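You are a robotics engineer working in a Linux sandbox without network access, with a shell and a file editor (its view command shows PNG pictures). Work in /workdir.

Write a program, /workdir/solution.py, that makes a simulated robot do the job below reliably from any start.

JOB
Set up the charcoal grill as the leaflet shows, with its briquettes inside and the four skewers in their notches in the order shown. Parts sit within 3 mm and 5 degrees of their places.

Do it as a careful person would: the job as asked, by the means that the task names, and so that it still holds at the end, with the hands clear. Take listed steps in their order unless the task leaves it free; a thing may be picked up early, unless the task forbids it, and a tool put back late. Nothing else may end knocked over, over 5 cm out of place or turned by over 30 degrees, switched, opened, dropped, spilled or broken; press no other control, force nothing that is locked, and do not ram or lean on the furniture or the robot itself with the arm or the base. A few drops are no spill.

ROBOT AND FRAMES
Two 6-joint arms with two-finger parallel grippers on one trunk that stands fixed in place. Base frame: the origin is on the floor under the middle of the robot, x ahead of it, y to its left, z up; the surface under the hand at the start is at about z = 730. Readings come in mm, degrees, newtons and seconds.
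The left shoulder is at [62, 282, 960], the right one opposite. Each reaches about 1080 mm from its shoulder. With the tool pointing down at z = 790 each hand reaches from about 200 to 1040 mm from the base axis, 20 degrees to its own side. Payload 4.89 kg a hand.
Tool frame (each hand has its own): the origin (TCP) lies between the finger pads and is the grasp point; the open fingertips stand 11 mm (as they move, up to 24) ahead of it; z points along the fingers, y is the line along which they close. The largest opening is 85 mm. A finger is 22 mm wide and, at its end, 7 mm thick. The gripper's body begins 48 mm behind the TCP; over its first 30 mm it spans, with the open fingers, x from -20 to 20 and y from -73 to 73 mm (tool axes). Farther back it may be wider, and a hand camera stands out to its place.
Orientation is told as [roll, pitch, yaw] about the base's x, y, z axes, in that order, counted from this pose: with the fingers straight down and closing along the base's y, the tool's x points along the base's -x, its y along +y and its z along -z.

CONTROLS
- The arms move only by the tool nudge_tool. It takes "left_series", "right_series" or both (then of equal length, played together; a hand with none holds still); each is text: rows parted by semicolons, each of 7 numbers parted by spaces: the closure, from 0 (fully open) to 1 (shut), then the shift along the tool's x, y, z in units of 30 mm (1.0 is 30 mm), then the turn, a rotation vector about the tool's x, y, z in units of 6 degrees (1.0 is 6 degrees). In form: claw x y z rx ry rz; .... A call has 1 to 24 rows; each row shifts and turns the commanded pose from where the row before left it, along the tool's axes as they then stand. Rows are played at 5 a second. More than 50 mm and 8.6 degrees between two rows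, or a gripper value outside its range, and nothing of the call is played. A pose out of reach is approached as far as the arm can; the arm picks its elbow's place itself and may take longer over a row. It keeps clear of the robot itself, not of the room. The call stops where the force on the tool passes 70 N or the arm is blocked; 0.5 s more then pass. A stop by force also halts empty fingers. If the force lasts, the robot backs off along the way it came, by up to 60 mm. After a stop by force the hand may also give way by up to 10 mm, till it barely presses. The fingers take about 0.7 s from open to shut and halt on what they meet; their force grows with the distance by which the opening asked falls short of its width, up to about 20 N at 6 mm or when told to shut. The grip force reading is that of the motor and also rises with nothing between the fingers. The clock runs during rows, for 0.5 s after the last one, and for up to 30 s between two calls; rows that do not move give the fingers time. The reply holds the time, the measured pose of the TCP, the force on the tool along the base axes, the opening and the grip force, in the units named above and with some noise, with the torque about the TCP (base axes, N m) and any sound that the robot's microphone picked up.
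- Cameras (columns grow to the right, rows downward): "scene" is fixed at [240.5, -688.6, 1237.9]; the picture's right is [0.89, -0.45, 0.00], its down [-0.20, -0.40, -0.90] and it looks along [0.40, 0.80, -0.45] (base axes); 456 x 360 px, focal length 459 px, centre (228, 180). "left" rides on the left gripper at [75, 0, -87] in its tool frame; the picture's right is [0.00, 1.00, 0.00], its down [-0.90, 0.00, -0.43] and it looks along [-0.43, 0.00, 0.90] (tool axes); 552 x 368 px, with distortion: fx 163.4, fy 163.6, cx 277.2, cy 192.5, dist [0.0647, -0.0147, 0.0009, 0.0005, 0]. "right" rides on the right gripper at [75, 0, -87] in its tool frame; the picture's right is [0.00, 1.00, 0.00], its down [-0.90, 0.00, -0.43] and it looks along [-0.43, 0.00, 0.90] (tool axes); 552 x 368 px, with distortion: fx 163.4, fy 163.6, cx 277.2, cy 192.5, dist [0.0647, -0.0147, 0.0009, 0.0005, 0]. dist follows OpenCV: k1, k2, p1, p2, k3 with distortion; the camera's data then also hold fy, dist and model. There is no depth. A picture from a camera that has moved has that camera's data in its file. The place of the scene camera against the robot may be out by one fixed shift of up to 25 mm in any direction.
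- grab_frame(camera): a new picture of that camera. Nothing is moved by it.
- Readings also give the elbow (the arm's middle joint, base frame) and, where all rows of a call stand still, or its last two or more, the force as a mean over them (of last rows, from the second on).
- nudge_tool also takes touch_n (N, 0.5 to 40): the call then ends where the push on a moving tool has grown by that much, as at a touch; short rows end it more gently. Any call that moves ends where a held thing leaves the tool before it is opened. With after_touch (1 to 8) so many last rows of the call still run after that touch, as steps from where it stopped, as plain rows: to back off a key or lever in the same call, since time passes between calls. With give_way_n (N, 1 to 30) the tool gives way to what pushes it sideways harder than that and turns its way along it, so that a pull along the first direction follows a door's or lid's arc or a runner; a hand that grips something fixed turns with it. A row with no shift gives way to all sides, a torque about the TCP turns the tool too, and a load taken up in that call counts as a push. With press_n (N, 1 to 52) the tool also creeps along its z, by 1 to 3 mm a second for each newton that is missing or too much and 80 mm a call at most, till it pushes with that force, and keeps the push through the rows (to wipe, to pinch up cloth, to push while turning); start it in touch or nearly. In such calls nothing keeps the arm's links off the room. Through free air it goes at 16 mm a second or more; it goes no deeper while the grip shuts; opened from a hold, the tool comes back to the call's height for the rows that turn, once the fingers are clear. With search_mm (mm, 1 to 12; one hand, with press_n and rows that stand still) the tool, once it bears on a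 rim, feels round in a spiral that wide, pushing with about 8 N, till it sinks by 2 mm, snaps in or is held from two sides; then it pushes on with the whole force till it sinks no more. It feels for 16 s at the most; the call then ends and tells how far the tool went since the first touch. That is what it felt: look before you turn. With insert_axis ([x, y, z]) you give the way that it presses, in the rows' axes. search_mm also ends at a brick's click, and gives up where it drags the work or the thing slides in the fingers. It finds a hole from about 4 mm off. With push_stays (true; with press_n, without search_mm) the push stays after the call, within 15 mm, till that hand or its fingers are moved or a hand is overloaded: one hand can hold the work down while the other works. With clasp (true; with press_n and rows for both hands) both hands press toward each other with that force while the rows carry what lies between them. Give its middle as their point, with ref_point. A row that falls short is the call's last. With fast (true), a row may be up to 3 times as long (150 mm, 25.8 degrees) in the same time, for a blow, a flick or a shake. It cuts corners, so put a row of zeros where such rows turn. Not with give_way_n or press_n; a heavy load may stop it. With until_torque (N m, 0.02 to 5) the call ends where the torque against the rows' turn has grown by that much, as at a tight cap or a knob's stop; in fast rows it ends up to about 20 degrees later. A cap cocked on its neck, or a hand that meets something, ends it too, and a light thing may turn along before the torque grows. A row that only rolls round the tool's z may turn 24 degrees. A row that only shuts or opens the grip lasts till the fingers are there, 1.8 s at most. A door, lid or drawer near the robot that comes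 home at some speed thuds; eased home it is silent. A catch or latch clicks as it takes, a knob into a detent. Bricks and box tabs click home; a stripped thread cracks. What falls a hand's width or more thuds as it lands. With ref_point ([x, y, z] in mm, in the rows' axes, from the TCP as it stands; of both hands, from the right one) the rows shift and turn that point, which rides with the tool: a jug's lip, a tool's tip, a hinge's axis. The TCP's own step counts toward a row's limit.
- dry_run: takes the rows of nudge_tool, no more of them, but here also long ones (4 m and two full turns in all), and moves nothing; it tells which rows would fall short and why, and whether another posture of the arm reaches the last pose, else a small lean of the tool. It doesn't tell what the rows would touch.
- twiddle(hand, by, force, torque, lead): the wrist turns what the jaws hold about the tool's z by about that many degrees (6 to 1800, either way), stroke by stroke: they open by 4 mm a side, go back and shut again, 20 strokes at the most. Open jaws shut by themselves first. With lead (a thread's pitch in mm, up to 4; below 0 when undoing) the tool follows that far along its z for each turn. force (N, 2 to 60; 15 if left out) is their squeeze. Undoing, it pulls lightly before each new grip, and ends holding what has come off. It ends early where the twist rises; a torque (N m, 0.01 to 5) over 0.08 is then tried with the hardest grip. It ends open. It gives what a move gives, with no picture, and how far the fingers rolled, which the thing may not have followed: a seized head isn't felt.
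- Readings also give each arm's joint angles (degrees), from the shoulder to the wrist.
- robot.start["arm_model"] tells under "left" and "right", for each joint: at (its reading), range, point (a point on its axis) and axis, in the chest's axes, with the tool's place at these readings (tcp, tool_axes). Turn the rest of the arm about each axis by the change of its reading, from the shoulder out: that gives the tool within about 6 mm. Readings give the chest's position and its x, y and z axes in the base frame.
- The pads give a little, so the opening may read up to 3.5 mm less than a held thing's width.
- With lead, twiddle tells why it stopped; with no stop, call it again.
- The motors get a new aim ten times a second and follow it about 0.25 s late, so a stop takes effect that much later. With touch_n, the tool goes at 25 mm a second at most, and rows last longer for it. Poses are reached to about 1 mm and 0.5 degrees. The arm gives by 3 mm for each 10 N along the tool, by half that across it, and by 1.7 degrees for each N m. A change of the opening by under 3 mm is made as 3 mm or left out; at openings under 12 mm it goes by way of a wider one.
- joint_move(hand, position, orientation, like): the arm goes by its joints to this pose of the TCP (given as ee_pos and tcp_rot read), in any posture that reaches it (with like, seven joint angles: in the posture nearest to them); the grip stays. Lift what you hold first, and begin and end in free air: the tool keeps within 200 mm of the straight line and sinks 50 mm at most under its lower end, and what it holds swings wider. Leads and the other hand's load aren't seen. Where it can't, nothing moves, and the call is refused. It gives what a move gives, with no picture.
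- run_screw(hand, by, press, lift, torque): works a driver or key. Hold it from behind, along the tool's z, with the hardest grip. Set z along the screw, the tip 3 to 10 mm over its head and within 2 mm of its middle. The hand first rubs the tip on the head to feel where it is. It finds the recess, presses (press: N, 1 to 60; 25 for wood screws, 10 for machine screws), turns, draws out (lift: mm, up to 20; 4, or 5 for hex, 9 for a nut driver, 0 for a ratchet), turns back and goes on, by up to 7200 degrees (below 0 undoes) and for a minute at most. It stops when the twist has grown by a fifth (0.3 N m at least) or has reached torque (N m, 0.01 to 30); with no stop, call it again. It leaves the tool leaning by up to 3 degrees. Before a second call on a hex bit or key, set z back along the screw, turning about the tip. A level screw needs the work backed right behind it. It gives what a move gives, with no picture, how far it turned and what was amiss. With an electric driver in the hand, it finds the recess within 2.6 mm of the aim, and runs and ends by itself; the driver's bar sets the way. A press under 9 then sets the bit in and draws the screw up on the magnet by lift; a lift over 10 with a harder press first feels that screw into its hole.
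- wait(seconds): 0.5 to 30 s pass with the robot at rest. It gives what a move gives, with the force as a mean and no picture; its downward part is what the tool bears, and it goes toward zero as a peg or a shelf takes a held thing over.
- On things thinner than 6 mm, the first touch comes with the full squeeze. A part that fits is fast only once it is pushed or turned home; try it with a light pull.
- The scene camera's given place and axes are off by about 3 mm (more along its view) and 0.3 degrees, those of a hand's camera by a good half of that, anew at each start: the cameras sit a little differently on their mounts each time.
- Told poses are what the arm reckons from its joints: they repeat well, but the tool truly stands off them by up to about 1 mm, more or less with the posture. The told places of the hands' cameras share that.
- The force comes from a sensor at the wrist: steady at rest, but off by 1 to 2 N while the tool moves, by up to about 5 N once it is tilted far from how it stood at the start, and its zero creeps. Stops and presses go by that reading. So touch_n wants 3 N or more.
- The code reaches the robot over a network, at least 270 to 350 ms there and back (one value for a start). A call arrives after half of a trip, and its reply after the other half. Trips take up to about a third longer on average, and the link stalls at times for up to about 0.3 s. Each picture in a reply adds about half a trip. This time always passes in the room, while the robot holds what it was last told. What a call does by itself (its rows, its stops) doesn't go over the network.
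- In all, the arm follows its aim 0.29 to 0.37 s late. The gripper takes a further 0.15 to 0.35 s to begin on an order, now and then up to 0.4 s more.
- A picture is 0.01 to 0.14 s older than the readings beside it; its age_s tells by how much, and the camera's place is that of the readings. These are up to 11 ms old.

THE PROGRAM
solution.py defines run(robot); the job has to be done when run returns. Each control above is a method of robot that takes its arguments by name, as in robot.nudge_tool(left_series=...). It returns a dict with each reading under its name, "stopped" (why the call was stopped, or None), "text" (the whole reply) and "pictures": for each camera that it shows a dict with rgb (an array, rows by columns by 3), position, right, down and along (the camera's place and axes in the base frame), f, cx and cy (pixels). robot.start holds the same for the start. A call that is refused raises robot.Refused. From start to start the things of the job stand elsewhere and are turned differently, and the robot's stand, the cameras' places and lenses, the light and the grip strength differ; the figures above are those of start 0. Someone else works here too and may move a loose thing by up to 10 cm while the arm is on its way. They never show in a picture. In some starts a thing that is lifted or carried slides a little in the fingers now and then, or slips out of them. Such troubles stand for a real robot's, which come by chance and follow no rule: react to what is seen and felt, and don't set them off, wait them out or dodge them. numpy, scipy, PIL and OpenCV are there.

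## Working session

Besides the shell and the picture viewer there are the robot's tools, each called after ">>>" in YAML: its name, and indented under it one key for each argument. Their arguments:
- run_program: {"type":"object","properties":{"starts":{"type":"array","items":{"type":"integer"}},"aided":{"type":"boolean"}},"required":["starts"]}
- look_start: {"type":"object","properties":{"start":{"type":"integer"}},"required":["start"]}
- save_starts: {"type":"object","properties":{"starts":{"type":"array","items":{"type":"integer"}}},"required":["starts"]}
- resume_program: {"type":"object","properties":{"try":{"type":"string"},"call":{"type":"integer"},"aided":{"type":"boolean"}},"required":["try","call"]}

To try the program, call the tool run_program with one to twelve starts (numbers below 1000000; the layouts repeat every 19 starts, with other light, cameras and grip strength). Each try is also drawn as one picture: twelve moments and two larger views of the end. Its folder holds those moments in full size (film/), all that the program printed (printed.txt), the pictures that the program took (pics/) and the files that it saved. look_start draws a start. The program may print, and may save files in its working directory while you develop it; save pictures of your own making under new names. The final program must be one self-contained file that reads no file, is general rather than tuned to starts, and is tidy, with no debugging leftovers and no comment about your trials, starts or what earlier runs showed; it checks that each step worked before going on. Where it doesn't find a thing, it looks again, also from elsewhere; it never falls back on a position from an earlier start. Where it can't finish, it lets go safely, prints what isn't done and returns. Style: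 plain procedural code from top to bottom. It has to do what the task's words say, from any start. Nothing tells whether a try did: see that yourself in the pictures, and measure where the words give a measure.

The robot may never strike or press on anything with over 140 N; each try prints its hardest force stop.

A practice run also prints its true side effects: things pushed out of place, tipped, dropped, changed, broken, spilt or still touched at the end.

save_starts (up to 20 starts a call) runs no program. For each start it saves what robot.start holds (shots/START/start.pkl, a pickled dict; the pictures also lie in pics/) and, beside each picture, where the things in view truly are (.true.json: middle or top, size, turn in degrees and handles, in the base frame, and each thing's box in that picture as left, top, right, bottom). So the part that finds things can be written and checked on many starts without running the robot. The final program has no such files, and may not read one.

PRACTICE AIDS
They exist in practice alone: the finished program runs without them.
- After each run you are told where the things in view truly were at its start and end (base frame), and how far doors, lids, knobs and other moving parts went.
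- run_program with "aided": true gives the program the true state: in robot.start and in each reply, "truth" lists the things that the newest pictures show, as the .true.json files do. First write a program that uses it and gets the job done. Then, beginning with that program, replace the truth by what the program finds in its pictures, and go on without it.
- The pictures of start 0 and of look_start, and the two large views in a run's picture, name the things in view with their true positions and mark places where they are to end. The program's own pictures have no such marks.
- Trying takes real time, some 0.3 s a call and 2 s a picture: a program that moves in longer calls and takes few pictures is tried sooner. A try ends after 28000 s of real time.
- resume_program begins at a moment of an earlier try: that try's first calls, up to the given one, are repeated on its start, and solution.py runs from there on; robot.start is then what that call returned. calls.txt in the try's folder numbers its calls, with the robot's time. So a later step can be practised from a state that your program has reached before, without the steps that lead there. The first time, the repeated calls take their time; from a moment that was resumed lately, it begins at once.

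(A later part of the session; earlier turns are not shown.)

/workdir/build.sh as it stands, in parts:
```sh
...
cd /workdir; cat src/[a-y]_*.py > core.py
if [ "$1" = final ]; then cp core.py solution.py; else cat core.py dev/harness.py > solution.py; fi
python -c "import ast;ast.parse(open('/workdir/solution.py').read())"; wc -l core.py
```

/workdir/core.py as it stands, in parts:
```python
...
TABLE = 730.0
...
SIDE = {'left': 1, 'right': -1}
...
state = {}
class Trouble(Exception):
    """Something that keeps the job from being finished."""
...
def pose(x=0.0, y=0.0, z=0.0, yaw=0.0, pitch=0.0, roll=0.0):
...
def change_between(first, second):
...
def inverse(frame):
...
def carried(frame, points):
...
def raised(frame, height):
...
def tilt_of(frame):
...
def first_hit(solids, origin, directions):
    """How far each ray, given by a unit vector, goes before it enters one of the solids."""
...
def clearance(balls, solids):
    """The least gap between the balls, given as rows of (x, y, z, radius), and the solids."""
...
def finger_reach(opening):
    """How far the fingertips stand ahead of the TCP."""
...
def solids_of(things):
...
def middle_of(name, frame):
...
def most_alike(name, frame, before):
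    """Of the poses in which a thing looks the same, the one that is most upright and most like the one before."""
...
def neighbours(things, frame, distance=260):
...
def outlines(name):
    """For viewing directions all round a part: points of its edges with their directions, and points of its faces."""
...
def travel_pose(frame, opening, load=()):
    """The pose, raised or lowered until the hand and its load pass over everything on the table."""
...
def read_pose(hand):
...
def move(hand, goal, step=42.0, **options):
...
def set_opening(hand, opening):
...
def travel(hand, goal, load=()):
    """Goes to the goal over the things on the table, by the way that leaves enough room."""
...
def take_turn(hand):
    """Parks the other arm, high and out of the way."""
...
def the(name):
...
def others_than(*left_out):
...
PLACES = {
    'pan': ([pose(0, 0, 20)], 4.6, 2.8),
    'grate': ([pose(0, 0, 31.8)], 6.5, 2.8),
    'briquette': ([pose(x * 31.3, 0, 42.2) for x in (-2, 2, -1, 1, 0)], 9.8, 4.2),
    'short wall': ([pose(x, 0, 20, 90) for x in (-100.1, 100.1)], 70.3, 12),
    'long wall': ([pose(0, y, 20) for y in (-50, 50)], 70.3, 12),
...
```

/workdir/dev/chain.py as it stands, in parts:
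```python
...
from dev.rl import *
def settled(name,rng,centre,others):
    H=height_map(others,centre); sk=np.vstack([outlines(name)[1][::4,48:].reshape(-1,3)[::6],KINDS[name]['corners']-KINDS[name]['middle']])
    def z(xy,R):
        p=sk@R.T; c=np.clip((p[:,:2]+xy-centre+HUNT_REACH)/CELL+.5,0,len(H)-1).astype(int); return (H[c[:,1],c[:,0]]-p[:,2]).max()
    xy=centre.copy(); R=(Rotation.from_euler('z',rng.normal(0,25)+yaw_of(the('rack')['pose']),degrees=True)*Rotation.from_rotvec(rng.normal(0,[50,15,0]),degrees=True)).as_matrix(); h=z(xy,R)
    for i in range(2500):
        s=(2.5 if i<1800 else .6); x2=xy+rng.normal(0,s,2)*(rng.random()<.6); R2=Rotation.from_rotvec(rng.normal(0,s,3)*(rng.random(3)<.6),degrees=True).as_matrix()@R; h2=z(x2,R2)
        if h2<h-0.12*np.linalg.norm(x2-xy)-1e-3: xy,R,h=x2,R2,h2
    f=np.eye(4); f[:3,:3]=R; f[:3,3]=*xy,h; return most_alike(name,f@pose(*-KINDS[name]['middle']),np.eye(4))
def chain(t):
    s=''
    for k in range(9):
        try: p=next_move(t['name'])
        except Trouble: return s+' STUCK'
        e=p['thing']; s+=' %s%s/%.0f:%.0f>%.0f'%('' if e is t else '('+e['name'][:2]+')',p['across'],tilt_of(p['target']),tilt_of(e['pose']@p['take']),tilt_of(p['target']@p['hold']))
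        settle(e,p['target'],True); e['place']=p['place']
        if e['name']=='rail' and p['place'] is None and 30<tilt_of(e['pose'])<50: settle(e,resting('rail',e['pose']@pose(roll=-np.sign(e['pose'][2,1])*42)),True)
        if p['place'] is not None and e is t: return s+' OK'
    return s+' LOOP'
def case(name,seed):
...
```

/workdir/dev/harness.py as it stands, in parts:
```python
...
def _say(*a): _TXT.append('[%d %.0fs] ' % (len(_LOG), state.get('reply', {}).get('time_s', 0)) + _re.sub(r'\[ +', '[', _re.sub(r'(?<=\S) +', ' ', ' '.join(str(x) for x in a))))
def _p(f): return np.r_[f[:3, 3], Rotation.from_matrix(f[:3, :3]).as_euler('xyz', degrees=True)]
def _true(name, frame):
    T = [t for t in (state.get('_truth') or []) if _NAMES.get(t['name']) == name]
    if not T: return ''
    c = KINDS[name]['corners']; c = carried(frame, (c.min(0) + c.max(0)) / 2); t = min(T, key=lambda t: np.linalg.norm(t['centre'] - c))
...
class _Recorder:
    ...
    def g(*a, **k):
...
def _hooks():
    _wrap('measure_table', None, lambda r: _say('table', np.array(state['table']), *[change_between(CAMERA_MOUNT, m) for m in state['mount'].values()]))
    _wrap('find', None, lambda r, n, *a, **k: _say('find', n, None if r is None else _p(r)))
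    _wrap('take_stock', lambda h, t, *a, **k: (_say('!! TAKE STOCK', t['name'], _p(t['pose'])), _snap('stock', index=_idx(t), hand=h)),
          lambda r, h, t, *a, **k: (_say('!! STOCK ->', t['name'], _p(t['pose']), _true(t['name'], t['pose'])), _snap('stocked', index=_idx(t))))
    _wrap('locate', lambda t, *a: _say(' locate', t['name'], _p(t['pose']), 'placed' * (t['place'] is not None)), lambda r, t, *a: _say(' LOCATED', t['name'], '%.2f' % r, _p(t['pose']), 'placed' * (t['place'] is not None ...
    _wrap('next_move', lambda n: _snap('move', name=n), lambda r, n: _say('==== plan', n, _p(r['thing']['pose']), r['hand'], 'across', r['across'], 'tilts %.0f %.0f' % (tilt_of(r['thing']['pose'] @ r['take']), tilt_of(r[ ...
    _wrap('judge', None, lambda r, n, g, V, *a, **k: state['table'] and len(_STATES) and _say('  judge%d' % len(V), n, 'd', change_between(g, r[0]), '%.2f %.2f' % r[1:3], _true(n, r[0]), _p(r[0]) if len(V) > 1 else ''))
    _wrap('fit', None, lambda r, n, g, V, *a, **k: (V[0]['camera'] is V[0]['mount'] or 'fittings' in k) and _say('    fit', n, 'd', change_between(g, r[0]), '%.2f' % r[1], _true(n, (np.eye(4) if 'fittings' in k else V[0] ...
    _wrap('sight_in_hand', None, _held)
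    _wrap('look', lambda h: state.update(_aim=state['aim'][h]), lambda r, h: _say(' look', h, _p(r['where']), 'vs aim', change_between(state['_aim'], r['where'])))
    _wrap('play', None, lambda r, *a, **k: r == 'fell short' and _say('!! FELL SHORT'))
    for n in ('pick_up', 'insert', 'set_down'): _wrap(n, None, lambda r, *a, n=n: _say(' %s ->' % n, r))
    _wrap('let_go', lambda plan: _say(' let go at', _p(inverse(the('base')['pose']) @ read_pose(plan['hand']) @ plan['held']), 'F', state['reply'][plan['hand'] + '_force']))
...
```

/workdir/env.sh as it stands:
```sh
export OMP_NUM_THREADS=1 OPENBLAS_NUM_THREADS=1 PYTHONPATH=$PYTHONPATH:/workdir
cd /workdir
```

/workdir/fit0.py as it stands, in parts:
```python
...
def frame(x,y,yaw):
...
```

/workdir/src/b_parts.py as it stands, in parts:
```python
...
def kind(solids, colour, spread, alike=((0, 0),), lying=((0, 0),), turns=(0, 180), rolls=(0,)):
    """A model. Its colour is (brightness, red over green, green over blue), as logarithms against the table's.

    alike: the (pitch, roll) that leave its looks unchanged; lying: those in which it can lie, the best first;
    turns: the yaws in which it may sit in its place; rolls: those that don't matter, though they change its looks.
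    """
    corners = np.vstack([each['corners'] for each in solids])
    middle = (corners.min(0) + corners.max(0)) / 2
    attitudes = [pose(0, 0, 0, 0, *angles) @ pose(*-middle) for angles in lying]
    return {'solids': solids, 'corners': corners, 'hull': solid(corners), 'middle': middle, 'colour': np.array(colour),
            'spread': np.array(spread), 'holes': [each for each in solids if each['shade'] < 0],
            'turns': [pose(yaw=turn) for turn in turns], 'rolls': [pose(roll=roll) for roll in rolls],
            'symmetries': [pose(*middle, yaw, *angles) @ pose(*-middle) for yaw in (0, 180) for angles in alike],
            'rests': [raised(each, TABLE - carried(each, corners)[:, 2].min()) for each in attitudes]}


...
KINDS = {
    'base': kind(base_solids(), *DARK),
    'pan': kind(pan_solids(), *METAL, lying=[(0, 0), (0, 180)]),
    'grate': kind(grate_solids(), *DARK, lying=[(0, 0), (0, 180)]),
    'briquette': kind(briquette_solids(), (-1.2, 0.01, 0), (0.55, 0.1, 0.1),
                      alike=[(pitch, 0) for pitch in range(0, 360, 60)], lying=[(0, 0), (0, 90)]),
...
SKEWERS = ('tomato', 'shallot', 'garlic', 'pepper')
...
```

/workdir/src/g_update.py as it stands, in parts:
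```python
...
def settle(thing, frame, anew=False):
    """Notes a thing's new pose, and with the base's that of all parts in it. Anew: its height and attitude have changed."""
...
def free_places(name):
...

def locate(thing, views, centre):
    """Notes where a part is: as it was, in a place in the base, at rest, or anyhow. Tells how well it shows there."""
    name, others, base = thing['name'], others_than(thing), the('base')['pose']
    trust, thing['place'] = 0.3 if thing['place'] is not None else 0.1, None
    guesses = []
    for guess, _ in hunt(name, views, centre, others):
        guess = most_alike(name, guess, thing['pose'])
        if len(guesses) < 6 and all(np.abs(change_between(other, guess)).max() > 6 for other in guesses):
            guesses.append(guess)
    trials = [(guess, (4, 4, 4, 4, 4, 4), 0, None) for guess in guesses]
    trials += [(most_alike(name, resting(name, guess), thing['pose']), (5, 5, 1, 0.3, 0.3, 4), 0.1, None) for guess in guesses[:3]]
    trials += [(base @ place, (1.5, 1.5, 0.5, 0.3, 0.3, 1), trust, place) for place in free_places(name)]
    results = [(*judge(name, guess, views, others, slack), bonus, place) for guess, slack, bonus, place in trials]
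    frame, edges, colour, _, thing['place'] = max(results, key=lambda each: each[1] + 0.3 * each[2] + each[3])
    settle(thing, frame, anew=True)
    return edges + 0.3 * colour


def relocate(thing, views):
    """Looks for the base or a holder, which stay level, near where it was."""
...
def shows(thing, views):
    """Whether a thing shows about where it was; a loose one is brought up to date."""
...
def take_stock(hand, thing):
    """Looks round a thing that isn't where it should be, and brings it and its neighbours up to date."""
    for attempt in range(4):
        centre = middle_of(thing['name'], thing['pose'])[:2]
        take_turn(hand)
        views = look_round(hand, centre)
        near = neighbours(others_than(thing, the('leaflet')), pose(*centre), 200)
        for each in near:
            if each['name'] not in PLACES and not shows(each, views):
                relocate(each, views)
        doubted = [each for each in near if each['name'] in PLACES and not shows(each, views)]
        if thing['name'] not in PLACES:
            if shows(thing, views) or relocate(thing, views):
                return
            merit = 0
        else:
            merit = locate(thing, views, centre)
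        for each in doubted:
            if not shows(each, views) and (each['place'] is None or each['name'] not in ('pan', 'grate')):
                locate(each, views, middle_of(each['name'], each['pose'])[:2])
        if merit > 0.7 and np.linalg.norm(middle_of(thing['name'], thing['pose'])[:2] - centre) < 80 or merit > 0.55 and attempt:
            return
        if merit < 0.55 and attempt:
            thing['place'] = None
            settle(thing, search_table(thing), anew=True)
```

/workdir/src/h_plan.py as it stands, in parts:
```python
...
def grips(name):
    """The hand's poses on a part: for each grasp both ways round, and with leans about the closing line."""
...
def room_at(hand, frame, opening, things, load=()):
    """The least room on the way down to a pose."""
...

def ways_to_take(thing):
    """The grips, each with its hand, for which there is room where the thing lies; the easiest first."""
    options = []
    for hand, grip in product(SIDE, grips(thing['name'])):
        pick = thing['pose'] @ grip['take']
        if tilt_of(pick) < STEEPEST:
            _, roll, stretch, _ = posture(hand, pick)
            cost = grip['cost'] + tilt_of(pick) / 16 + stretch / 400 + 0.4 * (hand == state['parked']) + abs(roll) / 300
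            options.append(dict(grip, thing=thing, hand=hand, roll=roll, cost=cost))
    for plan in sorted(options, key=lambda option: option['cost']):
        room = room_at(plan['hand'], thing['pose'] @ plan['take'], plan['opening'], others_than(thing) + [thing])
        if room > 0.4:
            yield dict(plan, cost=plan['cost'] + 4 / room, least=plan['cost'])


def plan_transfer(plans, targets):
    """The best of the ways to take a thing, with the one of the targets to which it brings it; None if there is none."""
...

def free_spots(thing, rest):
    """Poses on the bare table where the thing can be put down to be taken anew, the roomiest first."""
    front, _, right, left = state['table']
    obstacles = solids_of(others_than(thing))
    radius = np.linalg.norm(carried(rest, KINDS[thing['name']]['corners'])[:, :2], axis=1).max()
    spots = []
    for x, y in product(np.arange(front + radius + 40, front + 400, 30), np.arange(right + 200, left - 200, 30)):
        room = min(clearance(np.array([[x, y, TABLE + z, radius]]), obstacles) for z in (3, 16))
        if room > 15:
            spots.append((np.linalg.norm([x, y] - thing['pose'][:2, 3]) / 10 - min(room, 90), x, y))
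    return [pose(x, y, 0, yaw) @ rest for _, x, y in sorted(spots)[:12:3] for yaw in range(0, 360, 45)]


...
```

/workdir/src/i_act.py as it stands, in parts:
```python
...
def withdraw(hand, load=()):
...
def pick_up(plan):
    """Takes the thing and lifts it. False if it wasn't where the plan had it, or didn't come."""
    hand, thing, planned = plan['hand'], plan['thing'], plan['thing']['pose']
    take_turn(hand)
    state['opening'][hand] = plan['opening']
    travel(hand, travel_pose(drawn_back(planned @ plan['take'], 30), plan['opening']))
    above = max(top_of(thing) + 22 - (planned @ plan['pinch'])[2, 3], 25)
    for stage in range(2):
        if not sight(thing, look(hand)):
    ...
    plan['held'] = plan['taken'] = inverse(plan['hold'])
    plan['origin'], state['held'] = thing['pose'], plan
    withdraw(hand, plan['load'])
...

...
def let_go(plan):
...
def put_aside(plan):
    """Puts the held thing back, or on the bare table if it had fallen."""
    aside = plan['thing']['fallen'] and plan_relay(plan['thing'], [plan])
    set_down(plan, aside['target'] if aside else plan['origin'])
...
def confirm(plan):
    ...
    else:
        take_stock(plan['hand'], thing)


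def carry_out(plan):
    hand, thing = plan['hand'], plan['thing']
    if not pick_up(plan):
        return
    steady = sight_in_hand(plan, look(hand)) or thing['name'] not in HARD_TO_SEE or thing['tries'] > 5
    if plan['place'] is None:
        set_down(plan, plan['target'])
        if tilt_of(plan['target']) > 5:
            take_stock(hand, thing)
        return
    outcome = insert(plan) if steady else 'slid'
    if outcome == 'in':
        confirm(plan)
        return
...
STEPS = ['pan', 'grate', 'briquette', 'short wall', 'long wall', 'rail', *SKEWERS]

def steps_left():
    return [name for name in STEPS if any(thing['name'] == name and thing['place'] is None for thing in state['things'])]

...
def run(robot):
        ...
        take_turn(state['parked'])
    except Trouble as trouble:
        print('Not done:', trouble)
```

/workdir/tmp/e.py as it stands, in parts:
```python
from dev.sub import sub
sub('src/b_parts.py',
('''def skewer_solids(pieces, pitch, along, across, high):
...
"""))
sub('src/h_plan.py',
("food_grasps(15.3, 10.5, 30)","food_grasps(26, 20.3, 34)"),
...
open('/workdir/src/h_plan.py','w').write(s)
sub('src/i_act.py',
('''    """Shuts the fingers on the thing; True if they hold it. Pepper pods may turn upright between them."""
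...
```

```bash
cd /workdir && . ./env.sh && cat dev/rl.py dev/sub.py && grep -n "locate\|LOCATED" runs/019_start321/log.txt | awk '{print}' | cut -c1-150 | sed -n 1,60p
```

```text
"""Run-log access: views by call number (1-based as in log.txt), with truth."""
from dev.lab import *
import pickle
def unpack(r):
    r=dict(r); r['pictures']={k:dict(p,rgb=cv2.imdecode(p['rgb'],1)) for k,p in r['pictures'].items()}; return r
class Run:
    def __init__(s,name):
        s.dir=glob.glob('/workdir/runs/%s'%name)[0]; d=pickle.load(open(s.dir+'/log.pkl','rb')); s.log=d['log']; s.start=unpack(d['start']); s.d=d
        state.update(reply=s.start,mount={h:CAMERA_MOUNT for h in SIDE},white={})
        s.told={h:inverse(read_pose(h))@told_camera(s.start['pictures'][h]) for h in SIDE}
        s.looks=[k+1 for k,e in enumerate(s.log) if e[0]=='grab_frame']
        s.mount=dict(state['mount']); s.white={}
        for h in SIDE:
            k=[k for k in s.looks if s.log[k-1][1]['camera']==h][0]
            state['reply']=s.start; V=[make_view(h,s.start['pictures'][h],read_pose(h),85),s.view(k)]
            s.mount[h],_=calibrate_camera(V); s.white[h]=np.mean([v['table'][1:] for v in V],0)
        state.update(mount=s.mount,white=s.white)
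    def reply(s,k):
        while k>0 and s.log[k-1][0]=='grab_frame': k-=1
        return s.log[k-1][2] if k else s.start
    def view(s,k):
        state.update(mount=s.mount,white=s.white)
        m,kw,r=s.log[k-1]; h=kw['camera']; p=unpack(r)['pictures'][h]
        v=make_view(h,p,told_camera(p)@inverse(s.told[h]),s.reply(k)[h+'_grip_width']); v['truth']=r.get('truth'); v['k']=k; v['rgb']=p['rgb']; v['w']=s.reply(k)[h+'_grip_width']; return v
def bright(v,g=0.6,s=1):
    im=(255*(v['rgb'][...,::-1]/255.)**g).astype(np.uint8)
    return cv2.resize(im,None,fx=s,fy=s,interpolation=cv2.INTER_CUBIC) if s!=1 else im
def tr(v,name,near=None):
    T=[tpose(t)[1] for t in v['truth'] if NAMES.get(t['name'])==name]
    return min(T,key=lambda p:np.linalg.norm(p[:3,3]-(v['where'] if near is None else near)[:3,3]))
def sub(f,*pairs):
    f='/workdir/'+f; s=open(f).read()
    for a,b in pairs:
        assert s.count(a)==1,(f,a,s.count(a)); s=s.replace(a,b)
    open(f,'w').write(s)
124:[96 232s]  locate briquette [700.1 264.4 730. -0.2 -0.1 71.9] 
144:[96 232s]  LOCATED briquette 1.06 [700.1 264.7 729.9 0. -0. 70.8] ERR [0.3 1.1 -0.4] -0.2 tilt 0/0.0
198:[140 343s]  locate briquette [709.5 341.5 730. 0.1 -0.1 -71.5] 
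214:[140 343s]  LOCATED briquette 1.12 [709.1 341.6 730.3 -0. -0. -70.3] ERR [-0.8 -0.6 0. ] -0.3 tilt 0/0.0
570:[372 868s]  locate rail [756.9 -36.8 730. 0. 0.2 -89.5] 
584:[372 868s]  LOCATED rail 1.05 [782.9 -136.1 729.8 0. -0. -90.4] ERR [2.1 -0.1 -0.2] -0.4 tilt 0/0.0
587:[372 868s]  locate briquette [671.5 43.8 771.3 0. 0. -88.7] placed
599:[372 868s]  LOCATED briquette 0.79 [671.3 42.8 771.5 0. 0. -88.5] placed ERR [0.2 0.3 -0.8] 0.5 tilt 0/0.0
611:[383 921s]  locate rail [782.9 -136.1 729.8 0. -0. -90.4] 
625:[383 921s]  LOCATED rail 1.03 [782.9 -135.5 730.3 0. -0.1 -90.5] ERR [1.5 -0.1 0.3] -0.5 tilt 0/0.1
704:[431 1035s]  locate rail [620.6 105.3 730. -0. -0.2 -88.9] 
716:[431 1035s]  LOCATED rail 0.96 [620.2 105. 820. 0.2 -0. 91.2] placed ERR [-1. -0.2 0. ] 0.2 tilt 0/0.2
718:[431 1035s]  locate long wall [720.4 107.4 749.8 -0.3 0.1 -88.5] placed
730:[431 1035s]  LOCATED long wall 0.78 [732.8 105.1 738.6 -0. 0. -88.5] ERR [3.3 12.7 -11.4] 0.5 tilt 0/0.0
732:[431 1035s]  locate briquette [672.1 43.5 772.2 -0.3 0.1 -88.5] placed
744:[431 1035s]  LOCATED briquette 0.76 [672. 42.3 772.4 -0.3 0.1 -89. ] placed ERR [0.7 1. 0.1] -0.0 tilt 0/0.3
782:[456 1124s]  locate tomato [668.2 148.9 730. 0.2 0.5 1.6] 
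793:[456 1124s]  LOCATED tomato 0.87 [669.1 49.3 841.2 -0.1 -0.6 0.5] ERR [0.1 -0.7 0.2] -0.5 tilt 23/0.6
795:[456 1124s]  locate long wall [732.6 104.8 738.6 0.2 -0.1 -88.6] placed
807:[456 1124s]  LOCATED long wall 0.84 [720.4 107.2 749.8 0.1 0.1 91.3] placed ERR [-0.8 -0.5 -0.2] 0.3 tilt 0/0.1
810:[456 1124s]  locate briquette [671.1 74.6 772.1 -0.1 -0.1 -88.5] placed
822:[456 1124s]  LOCATED briquette 0.75 [671.1 73.8 772. 0.1 0.1 91.6] placed ERR [-2.2 -1.1 -0.3] 0.6 tilt 0/0.2
846:[467 1184s]  locate tomato [669.1 49.3 841.2 -0.1 -0.6 0.5] 
854:[467 1184s]  LOCATED tomato 0.98 [669.2 49.3 840.3 -1.3 -0.2 0.4] ERR [0.2 -0.7 -0.7] -0.6 tilt 23/1.3
858:[467 1184s]  locate briquette [671.9 43.6 771.7 -0.2 0. -88.6] placed
870:[467 1184s]  LOCATED briquette 0.63 [672.1 44.8 771.6 0.2 -0. 91.6] placed ERR [1.7 -1.2 -0.7] 0.6 tilt 0/0.2
933:[509 1292s]  locate shallot [674.7 -70.2 730. -0.1 -0.4 -2.2] 
939:[509 1292s]  LOCATED shallot 1.02 [674.4 -71. 757.9 0. -0. -1.8] ERR [-0.5 -2. -0.1] 0.2 tilt 23/0.0
942:[509 1292s]  locate briquette [671.7 43.9 771.8 0. -0.2 91.5] placed
954:[509 1292s]  LOCATED briquette 0.72 [671.9 44.4 771.8 0. -0.2 91.5] placed ERR [1.3 -1. -0.5] 0.5 tilt 0/0.2
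1037:[557 1413s]  locate garlic [670.8 83.7 730. 0.2 0.4 1.7] 
1043:[557 1413s]  LOCATED garlic 0.79 [670.7 82.5 827.9 0. 0.1 2.3] placed 
1048:[557 1413s]  locate briquette [669.4 137.3 771.9 -0.1 0. -88.6] placed
1060:[557 1413s]  LOCATED briquette 0.69 [669.5 137.9 771.8 0.1 -0. 91.7] placed ERR [-1.2 -0.5 -0.5] -0.3 tilt 0/0.1
1063:[557 1413s]  locate briquette [671.8 43.4 771.9 0.1 -0. 91.4] placed
1075:[557 1413s]  LOCATED briquette 0.75 [671.9 43. 771.9 -0.1 0. -88.5] placed ERR [-0. 0.9 -0.4] 0.5 tilt 0/0.1
1077:[557 1413s]  locate briquette [668.7 168.5 771.9 0.1 -0. 91.4] placed
1089:[557 1413s]  LOCATED briquette 0.61 [669.3 169.3 771.9 -0.1 0. -88.7] placed ERR [0.7 1.3 -0.4] -0.7 tilt 0/0.1
1136:[582 1503s]  locate pepper [672.6 17. 730. 0. 0.2 0.9] 
1147:[582 1503s]  LOCATED pepper 0.90 [673.7 -69. 758. 0.1 -0. -1.5] 
1150:[582 1503s]  locate briquette [669.3 137.2 772. -0. -0.1 91.5] placed
1162:[582 1503s]  LOCATED briquette 0.63 [474.4 80. 729.9 -0. 0. 0.5] ERR [-195.5 5.6 -42.4] 89.5 tilt 0/0.0
1181:[593 1558s]  locate pepper [673.7 -69. 758. 0.1 -0. -1.5] 
1190:[593 1558s]  LOCATED pepper 0.96 [673.8 -68.7 757.9 0.1 -0. -1.8] 
1193:[593 1558s]  locate briquette [670.2 106.4 772.1 -0. -0.2 91.6] placed
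1207:[593 1558s]  LOCATED briquette 0.79 [670.4 106.9 772.2 0. 0.2 -88.6] placed ERR [0.2 1.4 -0.1] 0.4 tilt 0/0.2
1226:[607 1630s]  locate briquette [474.4 80. 729.9 -0. 0. 0.5] 
1238:[607 1630s]  LOCATED briquette 0.56 [285.5 96.2 757.8 -90. -0. -26.2] ERR [-339.4 26.2 -167.2] 62.8 tilt 0/90.0
1240:[607 1630s]  locate garlic [669.1 85.1 828.5 0.1 0. 1.5] placed
1249:[607 1630s]  LOCATED garlic 0.62 [670.5 84.6 828. 0.1 -0.3 1.7] placed 
1252:[607 1630s]  locate briquette [668.5 107.2 772.4 -0. 0.1 -88.5] placed
1266:[607 1630s]  LOCATED briquette 0.79 [665.4 237.4 759.7 62.6 6.8 -84.7] ERR [-64. -26.9 -6.3] 3.3 tilt 0/62.8
1272:[618 1686s]  locate briquette [285.5 96.2 757.8 -90. -0. -26.2] 
1286:[618 1686s]  LOCATED briquette 0.60 [145.6 201.1 734.5 -1.6 32.4 -0.5] ERR [-414.6 36.1 -309.5] 87.5 tilt 0/32.5
```

```bash
cd /workdir && . ./env.sh && cat > /tmp/e1.py <<'EOF'
from dev.sub import sub
sub('src/g_update.py',
("""        guess = most_alike(name, guess, thing['pose'])
        if len(guesses) < 6 and all(np.abs(change_between(other, guess)).max() > 6 for other in guesses):
""","""        guess = most_alike(name, guess, thing['pose'])
        if len(guesses) < 6 and on_table(guess) and all(np.abs(change_between(other, guess)).max() > 6 for other in guesses):
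"""),
("(5, 5, 1, 0.3, 0.3, 4), 0.1","(5, 5, 0.3, 0.3, 0.3, 4), 0.1"),
("""    settle(thing, frame, anew=True)
    return edges""","""    settle(thing, raised(frame, max(TABLE - carried(frame, KINDS[name]['corners'])[:, 2].min(), 0)), anew=True)
    return edges"""),
("""def locate(""","""def on_table(frame):
    front, back, right, left = state['table']
    return front < frame[0, 3] < back and right < frame[1, 3] < left


def may_have_moved(part):
    \"\"\"Guides, pegs and walls keep most fitted parts from being knocked out of their places.\"\"\"
    exposed = SKEWERS + ('briquette',) * bool(free_places('long wall'))
    return part['place'] is None or part['name'] in exposed


def locate("""),
("""        doubted = [each for each in near if each['name'] in PLACES and not shows(each, views)]
""","""        doubted = [each for each in near if each['name'] in PLACES and may_have_moved(each) and not shows(each, views)]
"""),
("""            if shows(thing, views) or relocate(thing, views):
                return
            merit = 0
""","""            merit = float(shows(thing, views) or relocate(thing, views))
"""),
("""            if not shows(each, views) and (each['place'] is None or each['name'] not in ('pan', 'grate')):
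""","""            if not shows(each, views):
"""))
sub('src/i_act.py',
("""            take_stock(plan['hand'], thing)


def run""","""            take_stock(plan['hand'], thing)
        if not steps_left():
            take_stock(plan['hand'], the('base'))


def give_up(reason):
    \"\"\"Lowers what is still held until it rests, lets go, and tells what isn't done.\"\"\"
    plan = state['held']
    if plan:
        state['held'], frame = None, read_pose(plan['hand'])
        move(plan['hand'], raised(frame, TABLE - 4 - carried(frame, plan['load'])[:, 2].min()), 5, still=0, touch_n=6)
        let_go(plan)
    print('Stopped: %s. Not in place: %s.' % (reason, ', '.join(steps_left() if state['begun'] else STEPS)))


def run"""),
("""    except Trouble as trouble:
        print('Not done:', trouble)""","""    except (Trouble, robot.Refused) as reason:
        give_up(reason)"""),
("steps_left() if state['begun'] else STEPS","steps_left()"),
("""    return [name for name in STEPS if any(thing['name'] == name and thing['place'] is None for thing in state['things'])]""",
 """    return [name for name in STEPS if free_places(name)]"""))
EOF
python /tmp/e1.py && ./build.sh && (timeout 560 python dev/chain.py 'short wall' 0 8 > tmp/c1.txt & timeout 560 python dev/chain.py 'short wall' 8 16 > tmp/c2.txt; wait; cat tmp/c1.txt tmp/c2.txt)
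```

```text
1505 core.py
0 [-43 -84  25] [ 0 88  2]  (lo)10/0:0>0 (sh)10/0:0>0 (lo)10/90:40>50 (lo)10/90:0>0 STUCK 52s
1 [-40 -52  40] [-20  44  39]  (sh)10/0:8>8 (lo)10/0:0>0 70/90:41>50 10/0:58>32 OK 39s
2 [  9 -93  48] [27 48 29]  10/0:38>24 OK 3s
3 [  67 -125   41] [ 0 30 60]  (sh)10/0:0>0 (lo)10/0:0>0 (sh)10/0:0>0 (sh)10/0:0>0 (sh)10/0:0>0 (sh)10/0:0>0 (sh)10/0:0>0 (sh)10/0:0>0 (sh)10/0:0>0 LOOP 104s
4 [ -22 -116   53] [ 0  0 90]  10/0:0>0 OK 1s
5 [-25 -63  31] [-38 -52   0]  70/90:2>50 10/90:0>0 10/90:0>0 10/90:0>0 10/90:0>0 10/90:0>0 10/90:0>0 10/90:0>0 10/90:0>0 LOOP 55s
6 [-46 -64  29] [  2 -49  41]  (sh)10/0:8>8 (lo)10/0:0>0 STUCK 40s
7 [-13 -65  28] [  0 -50  40]  (sh)10/0:0>0 (lo)10/0:0>0 STUCK 32s
8 [-35 107   6] [  0 -90   0]  (sh)10/0:0>0 STUCK 17s
9 [-49 -98  27] [ 0 51 39]  (lo)10/0:0>0 10/0:42>24 10/0:0>0 OK 22s
10 [-47 -68  25] [  0 -56  34]  (sh)10/0:0>0 (lo)10/0:0>0 STUCK 35s
11 [   9 -115   19] [ -1 -69  21]  (sh)10/0:0>0 (lo)10/0:0>0 (lo)10/90:32>58 (sh)10/0:0>0 (sh)10/0:0>0 (sh)10/0:0>0 (sh)10/0:0>0 (sh)10/0:0>0 (sh)10/0:0>0 LOOP 90s
12 [ 29 -76  28] [-33 -57  -1]  70/90:7>50 10/90:0>0 10/90:0>0 10/90:0>0 10/90:0>0 10/90:0>0 10/90:0>0 10/0:35>58 10/0:0>0 OK 46s
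13 [-12 -66  28] [  0 -49  41]  (sh)10/0:0>0 (lo)10/0:0>0 (lo)10/90:40>50 STUCK 53s
14 [-124 -103    6] [ 0 90  0]  70/90:40>50 10/0:42>48 OK 11s
15 [-36  -3  71] [  0 -90   0]  70/90:40>50 10/90:0>0 10/90:0>0 10/90:0>0 10/90:0>0 10/90:0>0 10/90:0>0 10/90:0>0 10/90:0>0 LOOP 57s
```

```bash
cd /workdir && . ./env.sh && cat > /tmp/e2.py <<'EOF'
from dev.sub import sub
s=open('src/h_plan.py').read()
i=s.index('def free_spots(')
s=s[:i]+'''def in_the_open(x, y, radius):
    front, _, right, left = state['table']
    return front + radius + 30 < x < front + 440 and right + radius + 60 < y < left - radius - 60


def radius_of(name):
    return np.linalg.norm(KINDS[name]['corners'] - KINDS[name]['middle'], axis=1).max()


def free_spots(thing, rest, keep_off=()):
    """Poses on the bare table where the thing can be put down to be taken anew, the roomiest first."""
    front, _, right, left = state['table']
    obstacles, radius, spots = solids_of(others_than(thing)), radius_of(thing['name']), []
    for x, y in product(np.arange(front + 70, front + 400, 30), np.arange(right + 200, left - 200, 30)):
        room = min(clearance(np.array([[x, y, TABLE + z, radius]]), obstacles) for z in (3, 16))
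        if room > 15 and in_the_open(x, y, radius) and not neighbours(keep_off, pose(x, y), radius + 170):
            spots.append((np.linalg.norm([x, y] - thing['pose'][:2, 3]) / 10 - min(room, 90), x, y))
    return [pose(x, y, 0, yaw) @ rest for _, x, y in sorted(spots)[:12:3] for yaw in range(0, 360, 45)]


def way_stations(name):
    """The attitudes in which a part may be put down on the table, the best first. A tipped rail falls onto its foot."""
    tipped = [pose(z=TABLE + 6.6, roll=42), pose(z=TABLE + 6.6, roll=-42)] if name == 'rail' else []
    on_other_end = [KINDS[name]['rests'][1] @ pose(yaw=180)] if 'wall' in name else []
    rests = KINDS[name]['rests']
    return [rests[0], *tipped, *on_other_end, *rests[1:]]


def plan_relay(thing, plans, rests, keep_off=()):
    """The plan for putting a part down on the bare table, in the first of the attitudes that can be had; None if there is none."""
    for rest in rests if plans else []:
        plan = plan_transfer(plans, free_spots(thing, rest, keep_off))
        if plan:
            return dict(plan, place=None)
    return None


def plan_anew(thing, others):
    return plan_relay(thing, list(ways_to_take(thing, others)), way_stations(thing['name']))


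def gap_round(thing, others, shift=(0, 0, 0)):
    """The least gap between the others and the thing, were it shifted."""
    name = thing['name']
    surface = carried(pose(*shift) @ thing['pose'] @ pose(*KINDS[name]['middle']), outlines(name)[1][::9, 48:].reshape(-1, 3))
    return clearance(np.c_[surface, np.zeros(len(surface))], solids_of(neighbours(others, pose(*shift) @ thing['pose'], 450)))


def plan_drag(thing, others):
    """The plan for pulling a part into the open with the shut fingertips on its back; None if there is none."""
    above = middle_of(thing['name'], thing['pose']) + [0, 0, 200]
    back = above - [0, 0, min(first_hit(solids_of([thing]), above, np.array([[0, 0, -1]]))[0], 200)]
    start, pulls = gap_round(thing, others), []
    for heading, length in product(range(0, 360, 20), (50, 100, 150)):
        steps = carried(pose(yaw=heading), np.linspace((10, 0, 0), (length, 0, 0), length // 10))
        gaps = [gap_round(thing, others, step) for step in steps]
        if min(gaps) > min(start, 0) - 1 and gaps[-1] > start + 8 and in_the_open(*(above + steps[-1])[:2], radius_of(thing['name'])):
            pulls.append((min(gaps[-1], 50) + gaps[0] - length / 10, steps))
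    for (_, steps), hand, yaw in product(sorted(pulls, key=lambda pull: -pull[0]), SIDE, range(0, 360, 30)):
        touch = raised(pose(*back, yaw), finger_reach(0))
        if all(room_at(hand, pose(*step) @ touch, 0, others) > 2 for step in [(0, 0, 0), *steps[::2]]):
            return {'thing': thing, 'hand': hand, 'touch': touch, 'pull': pose(*steps[-1])}
    return None


def next_move(name):
    """The plan for a loose part of a kind: to its place in the base, else to the bare table, if need be after its neighbours."""
    base = the('base')['pose']
    loose = [thing for thing in state['things'] if thing['name'] in PLACES and thing['place'] is None]
    wanted = sorted((thing for thing in loose if thing['name'] == name),
                    key=lambda thing: (not thing['fallen'], np.linalg.norm(thing['pose'][:2, 3] - base[:2, 3])))
    for thing in wanted[:1] if wanted[0]['fallen'] else wanted:
        plan = plan_transfer(ways_to_take(thing, others_than(thing)), [base @ place for place in free_places(name)])
        if plan:
            return dict(plan, place=inverse(base) @ plan['target'])
    thing = wanted[0]
    near = sorted((other for other in neighbours(loose, thing['pose'], 165) if other is not thing),
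                  key=lambda other: gap_round(thing, [other]))
    for planner, count in product((plan_anew, plan_drag), range(min(len(near), 3) + 1)):
        plan = planner(thing, others_than(thing, *near[:count]))
        if plan and count:
            other = near[count - 1]
            plan = plan_relay(other, list(ways_to_take(other, others_than(other))), KINDS[other['name']]['rests'][:1], [thing])
        if plan:
            return plan
    raise Trouble('the %s cannot be reached' % name)
'''
open('src/h_plan.py','w').write(s)
sub('src/h_plan.py',
('''def ways_to_take(thing):
    """The grips, each with its hand, for which there is room where the thing lies; the easiest first."""
    options = []
    for hand, grip in product(SIDE, grips(thing['name'])):
        pick = thing['pose'] @ grip['take']
''','''def ways_to_take(thing, others):
    """The grips, each with its hand, for which the others leave room where the thing lies; the easiest first.

    A part that lies on its side may be righted in any way that leaves its looks unchanged.
    """
    name, options = thing['name'], []
    flips = KINDS[name]['flips'] if tilt_of(thing['pose']) > 60 else [np.eye(4)]
    for hand, flip, grip in product(SIDE, flips, grips(name)):
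        pick = thing['pose'] @ flip @ grip['take']
'''),
("options.append(dict(grip, thing=thing, hand=hand, roll=roll, cost=cost))","options.append(dict(grip, take=flip @ grip['take'], flip=flip, thing=thing, hand=hand, roll=roll, cost=cost))"),
("plan['opening'], others_than(thing) + [thing])","plan['opening'], others + [thing])"))
sub('src/b_parts.py',
("""    return {'solids': solids,""","""    flips = [pose(*middle, 0, *angles) @ pose(*-middle) for angles in alike]
    return {'solids': solids,"""),
("""            'symmetries': [pose(*middle, yaw, *angles) @ pose(*-middle) for yaw in (0, 180) for angles in alike],
""","""            'flips': flips, 'symmetries': flips + [pose(*middle, 180) @ pose(*-middle) @ flip for flip in flips],
"""))
sub('src/i_act.py',
("(planned @ plan['pinch'])[2, 3]","(planned @ plan['flip'] @ plan['pinch'])[2, 3]"),
("plan['origin'], state['held'] = thing['pose'], plan","plan['origin'], state['held'] = thing['pose'] @ plan['flip'], plan"),
("plan_relay(plan['thing'], [plan])","plan_relay(plan['thing'], [plan], way_stations(plan['thing']['name']))"),
("""def carry_out(plan):
    hand, thing = plan['hand'], plan['thing']
""","""def drag(plan):
    hand, thing = plan['hand'], plan['thing']
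    take_turn(hand)
    set_opening(hand, 0)
    travel(hand, travel_pose(plan['touch'], 0))
    if move(hand, raised(plan['touch'], -12), 5, still=0, touch_n=5):
        move(hand, plan['pull'] @ state['aim'][hand], 7, press_n=9)
        state['aim'][hand], thing['pose'] = read_pose(hand), plan['pull'] @ thing['pose']
    withdraw(hand)
    take_stock(hand, thing)


def carry_out(plan):
    hand, thing = plan['hand'], plan['thing']
"""),
("            carry_out(plan)\n","            (drag if 'pull' in plan else carry_out)(plan)\n"))
sub('dev/chain.py',
("        e=p['thing']; s+=","        e=p['thing']\n        if 'pull' in p:\n            s+=' DRAG%s'%p['pull'][:2,3].round().astype(int); settle(e,settled(e['name'],np.random.default_rng(0),middle_of(e['name'],p['pull']@e['pose'])[:2],others_than(e,the('leaflet')),e['pose'][:3,:3]),True); continue\n        s+="),
("def settled(name,rng,centre,others):","def settled(name,rng,centre,others,R0=None):"),
("; h=z(xy,R)\n","\n    R=R if R0 is None else R0; h=z(xy,R)\n"))
sub('dev/harness.py',("lambda r, n: _say('==== plan', n,","lambda r, n: _say('==== plan DRAG RELAY', n, _p(r['thing']['pose']), r['hand'], _p(r['touch']), r['pull'][:2, 3]) if 'pull' in r else _say('==== plan', r['thing']['name'],"))
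EOF
python /tmp/e2.py && ./build.sh && (timeout 560 python dev/chain.py 'short wall' 0 8 > tmp/c1.txt 2>&1 & timeout 560 python dev/chain.py 'short wall' 8 16 > tmp/c2.txt 2>&1; wait; cat tmp/c1.txt tmp/c2.txt)
```

```text
1556 core.py
0 [-43 -84  25] [ 0 88  2]  STUCK 49s
1 [-40 -52  40] [-20  44  39]  (lo)10/0:0>0 70/90:50>8 70/90:48>42 10/0:34>56 10/0:0>0 OK 65s
2 [  9 -93  48] [27 48 29]  10/0:38>24 OK 5s
3 [  67 -125   41] [ 0 30 60]  (sh)10/0:0>0 STUCK 85s
4 [ -22 -116   53] [ 0  0 90]  10/0:0>0 OK 1s
5 [-25 -63  31] [-38 -52   0]  70/90:2>50 10/0:34>56 10/0:0>0 OK 23s
6 [-46 -64  29] [  2 -49  41]  STUCK 47s
7 [-13 -65  28] [  0 -50  40]  STUCK 44s
8 [-35 107   6] [  0 -90   0]  STUCK 15s
9 [-49 -98  27] [ 0 51 39]  (lo)10/0:0>0 10/0:42>24 10/0:0>0 OK 27s
10 [-47 -68  25] [  0 -56  34]  STUCK 44s
11 [   9 -115   19] [ -1 -69  21]  STUCK 50s
12 [ 29 -76  28] [-33 -57  -1]  70/90:7>50 10/0:50>40 OK 20s
13 [-12 -66  28] [  0 -49  41]  STUCK 47s
14 [-124 -103    6] [ 0 90  0]  70/90:48>42 10/0:34>56 10/0:0>0 OK 27s
15 [-36  -3  71] [  0 -90   0]  70/90:40>50 10/0:42>48 OK 28s
```

```bash
cd /workdir && . ./env.sh && cat > dev/topview.py <<'EOF'
from dev.chain import *
def top(t,extra=()):
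    S=1.0; im=np.full((400,400,3),255,np.uint8); c=middle_of(t['name'],t['pose'])
    px=lambda p:np.rint(np.c_[200-(p[:,1]-c[1])*S,200-(p[:,0]-c[0])*S]).astype(np.int32)
    items=[(e,(0,0,220) if th is t else (90,90,90)) for th in state['things'] for e in solids_of([th])]+[(e,(220,0,0)) for e in extra]
    for e,col in sorted(items,key=lambda x:x[0]['corners'][:,2].max()):
        h=cv2.convexHull(px(e['corners'])); z=e['corners'][:,2].max()-TABLE; cv2.fillConvexPoly(im,h,(int(max(240-z*1.5,0)),)*3 if col[0]==90 else (170,170,255)); cv2.polylines(im,[h],True,col,1)
    f,b,r,l=state['table']; cv2.polylines(im,[px(np.array([[f,r],[b,r],[b,l],[f,l]]))],True,(0,150,0),1)
    return im
if __name__=='__main__':
    ims=[]
    for s in sys.argv[2:]:
        t=case(sys.argv[1],int(s)); ims.append(top(t)); others=others_than(t); g0=gap_round(t,others); out=[]
        for h in range(0,360,20):
            st=carried(pose(yaw=h),np.linspace((10,0,0),(150,0,0),15)); g=[gap_round(t,others,x) for x in st]; out.append('%d:%.0f/%.0f'%(h,min(g),g[-1]))
        print(s,'%.1f'%g0,' '.join(out))
    while len(ims)%4: ims.append(ims[0]*0)
    cv2.imwrite('tmp/m.png',np.vstack([np.hstack(ims[i:i+4]) for i in range(0,len(ims),4)]))
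EOF
python dev/topview.py 'short wall' 0 3 6 7 8 10 11 13
```

```text
0 -0.5 0:-5/1 20:-5/-5 40:-5/-5 60:-5/-5 80:-5/-5 100:-6/-6 120:-7/-1 140:-1/-1 160:-1/-1 180:-1/-1 200:-7/-6 220:-8/-6 240:-7/-4 260:-7/10 280:-4/21 300:-5/11 320:-5/0 340:-5/-5
3 -1.9 0:-5/44 20:-5/35 40:-5/8 60:-5/31 80:-5/49 100:-5/48 120:-5/32 140:-8/-3 160:-11/-7 180:-11/-10 200:-10/-10 220:-10/-10 240:-7/-7 260:-5/-5 280:-5/-5 300:-5/-5 320:-5/10 340:-5/36
6 -2.1 0:-5/-5 20:-5/-5 40:-5/-5 60:-5/-5 80:-8/-6 100:-11/-11 120:-11/-5 140:-11/-3 160:-11/-3 180:-11/-3 200:-11/-4 220:-11/-3 240:-9/-4 260:-9/-7 280:-10/-7 300:-6/-2 320:-7/-2 340:-5/-5
7 -1.4 0:-5/-5 20:-5/-5 40:-5/-5 60:-5/-5 80:-8/-5 100:-11/-6 120:-12/-3 140:-11/-6 160:-11/-3 180:-11/-3 200:-11/-4 220:-11/-6 240:-11/-3 260:-7/1 280:-8/10 300:-5/1 320:-5/-5 340:-5/-5
8 3.2 0:3/3 20:3/3 40:-4/3 60:-6/-3 80:-6/-6 100:4/37 120:8/85 140:10/123 160:12/145 180:12/126 200:11/87 220:9/47 240:7/17 260:-3/-3 280:-6/-3 300:-7/-4 320:-7/-5 340:-6/-3
10 -1.4 0:-5/-5 20:-5/-5 40:-5/-5 60:-5/-5 80:-8/-5 100:-6/-6 120:-6/-4 140:-7/-3 160:-7/-3 180:-7/-7 200:-7/-6 220:-8/-3 240:-6/-4 260:-7/3 280:-8/1 300:-8/3 320:-5/-3 340:-5/-5
11 -1.1 0:-5/-4 20:-5/-5 40:-5/-5 60:-5/-5 80:-5/15 100:-5/5 120:-7/-5 140:-6/-4 160:-7/-5 180:-3/-3 200:-3/-3 220:-7/-3 240:-7/-7 260:-7/-7 280:-4/4 300:-5/-5 320:-5/-5 340:-5/-5
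13 -1.8 0:-5/-5 20:-5/-5 40:-5/-5 60:-5/-5 80:-8/-5 100:-10/-6 120:-11/-3 140:-11/-6 160:-11/-3 180:-11/-3 200:-11/-6 220:-12/-6 240:-11/-3 260:-7/0 280:-8/9 300:-5/0 320:-5/-5 340:-5/-5
```

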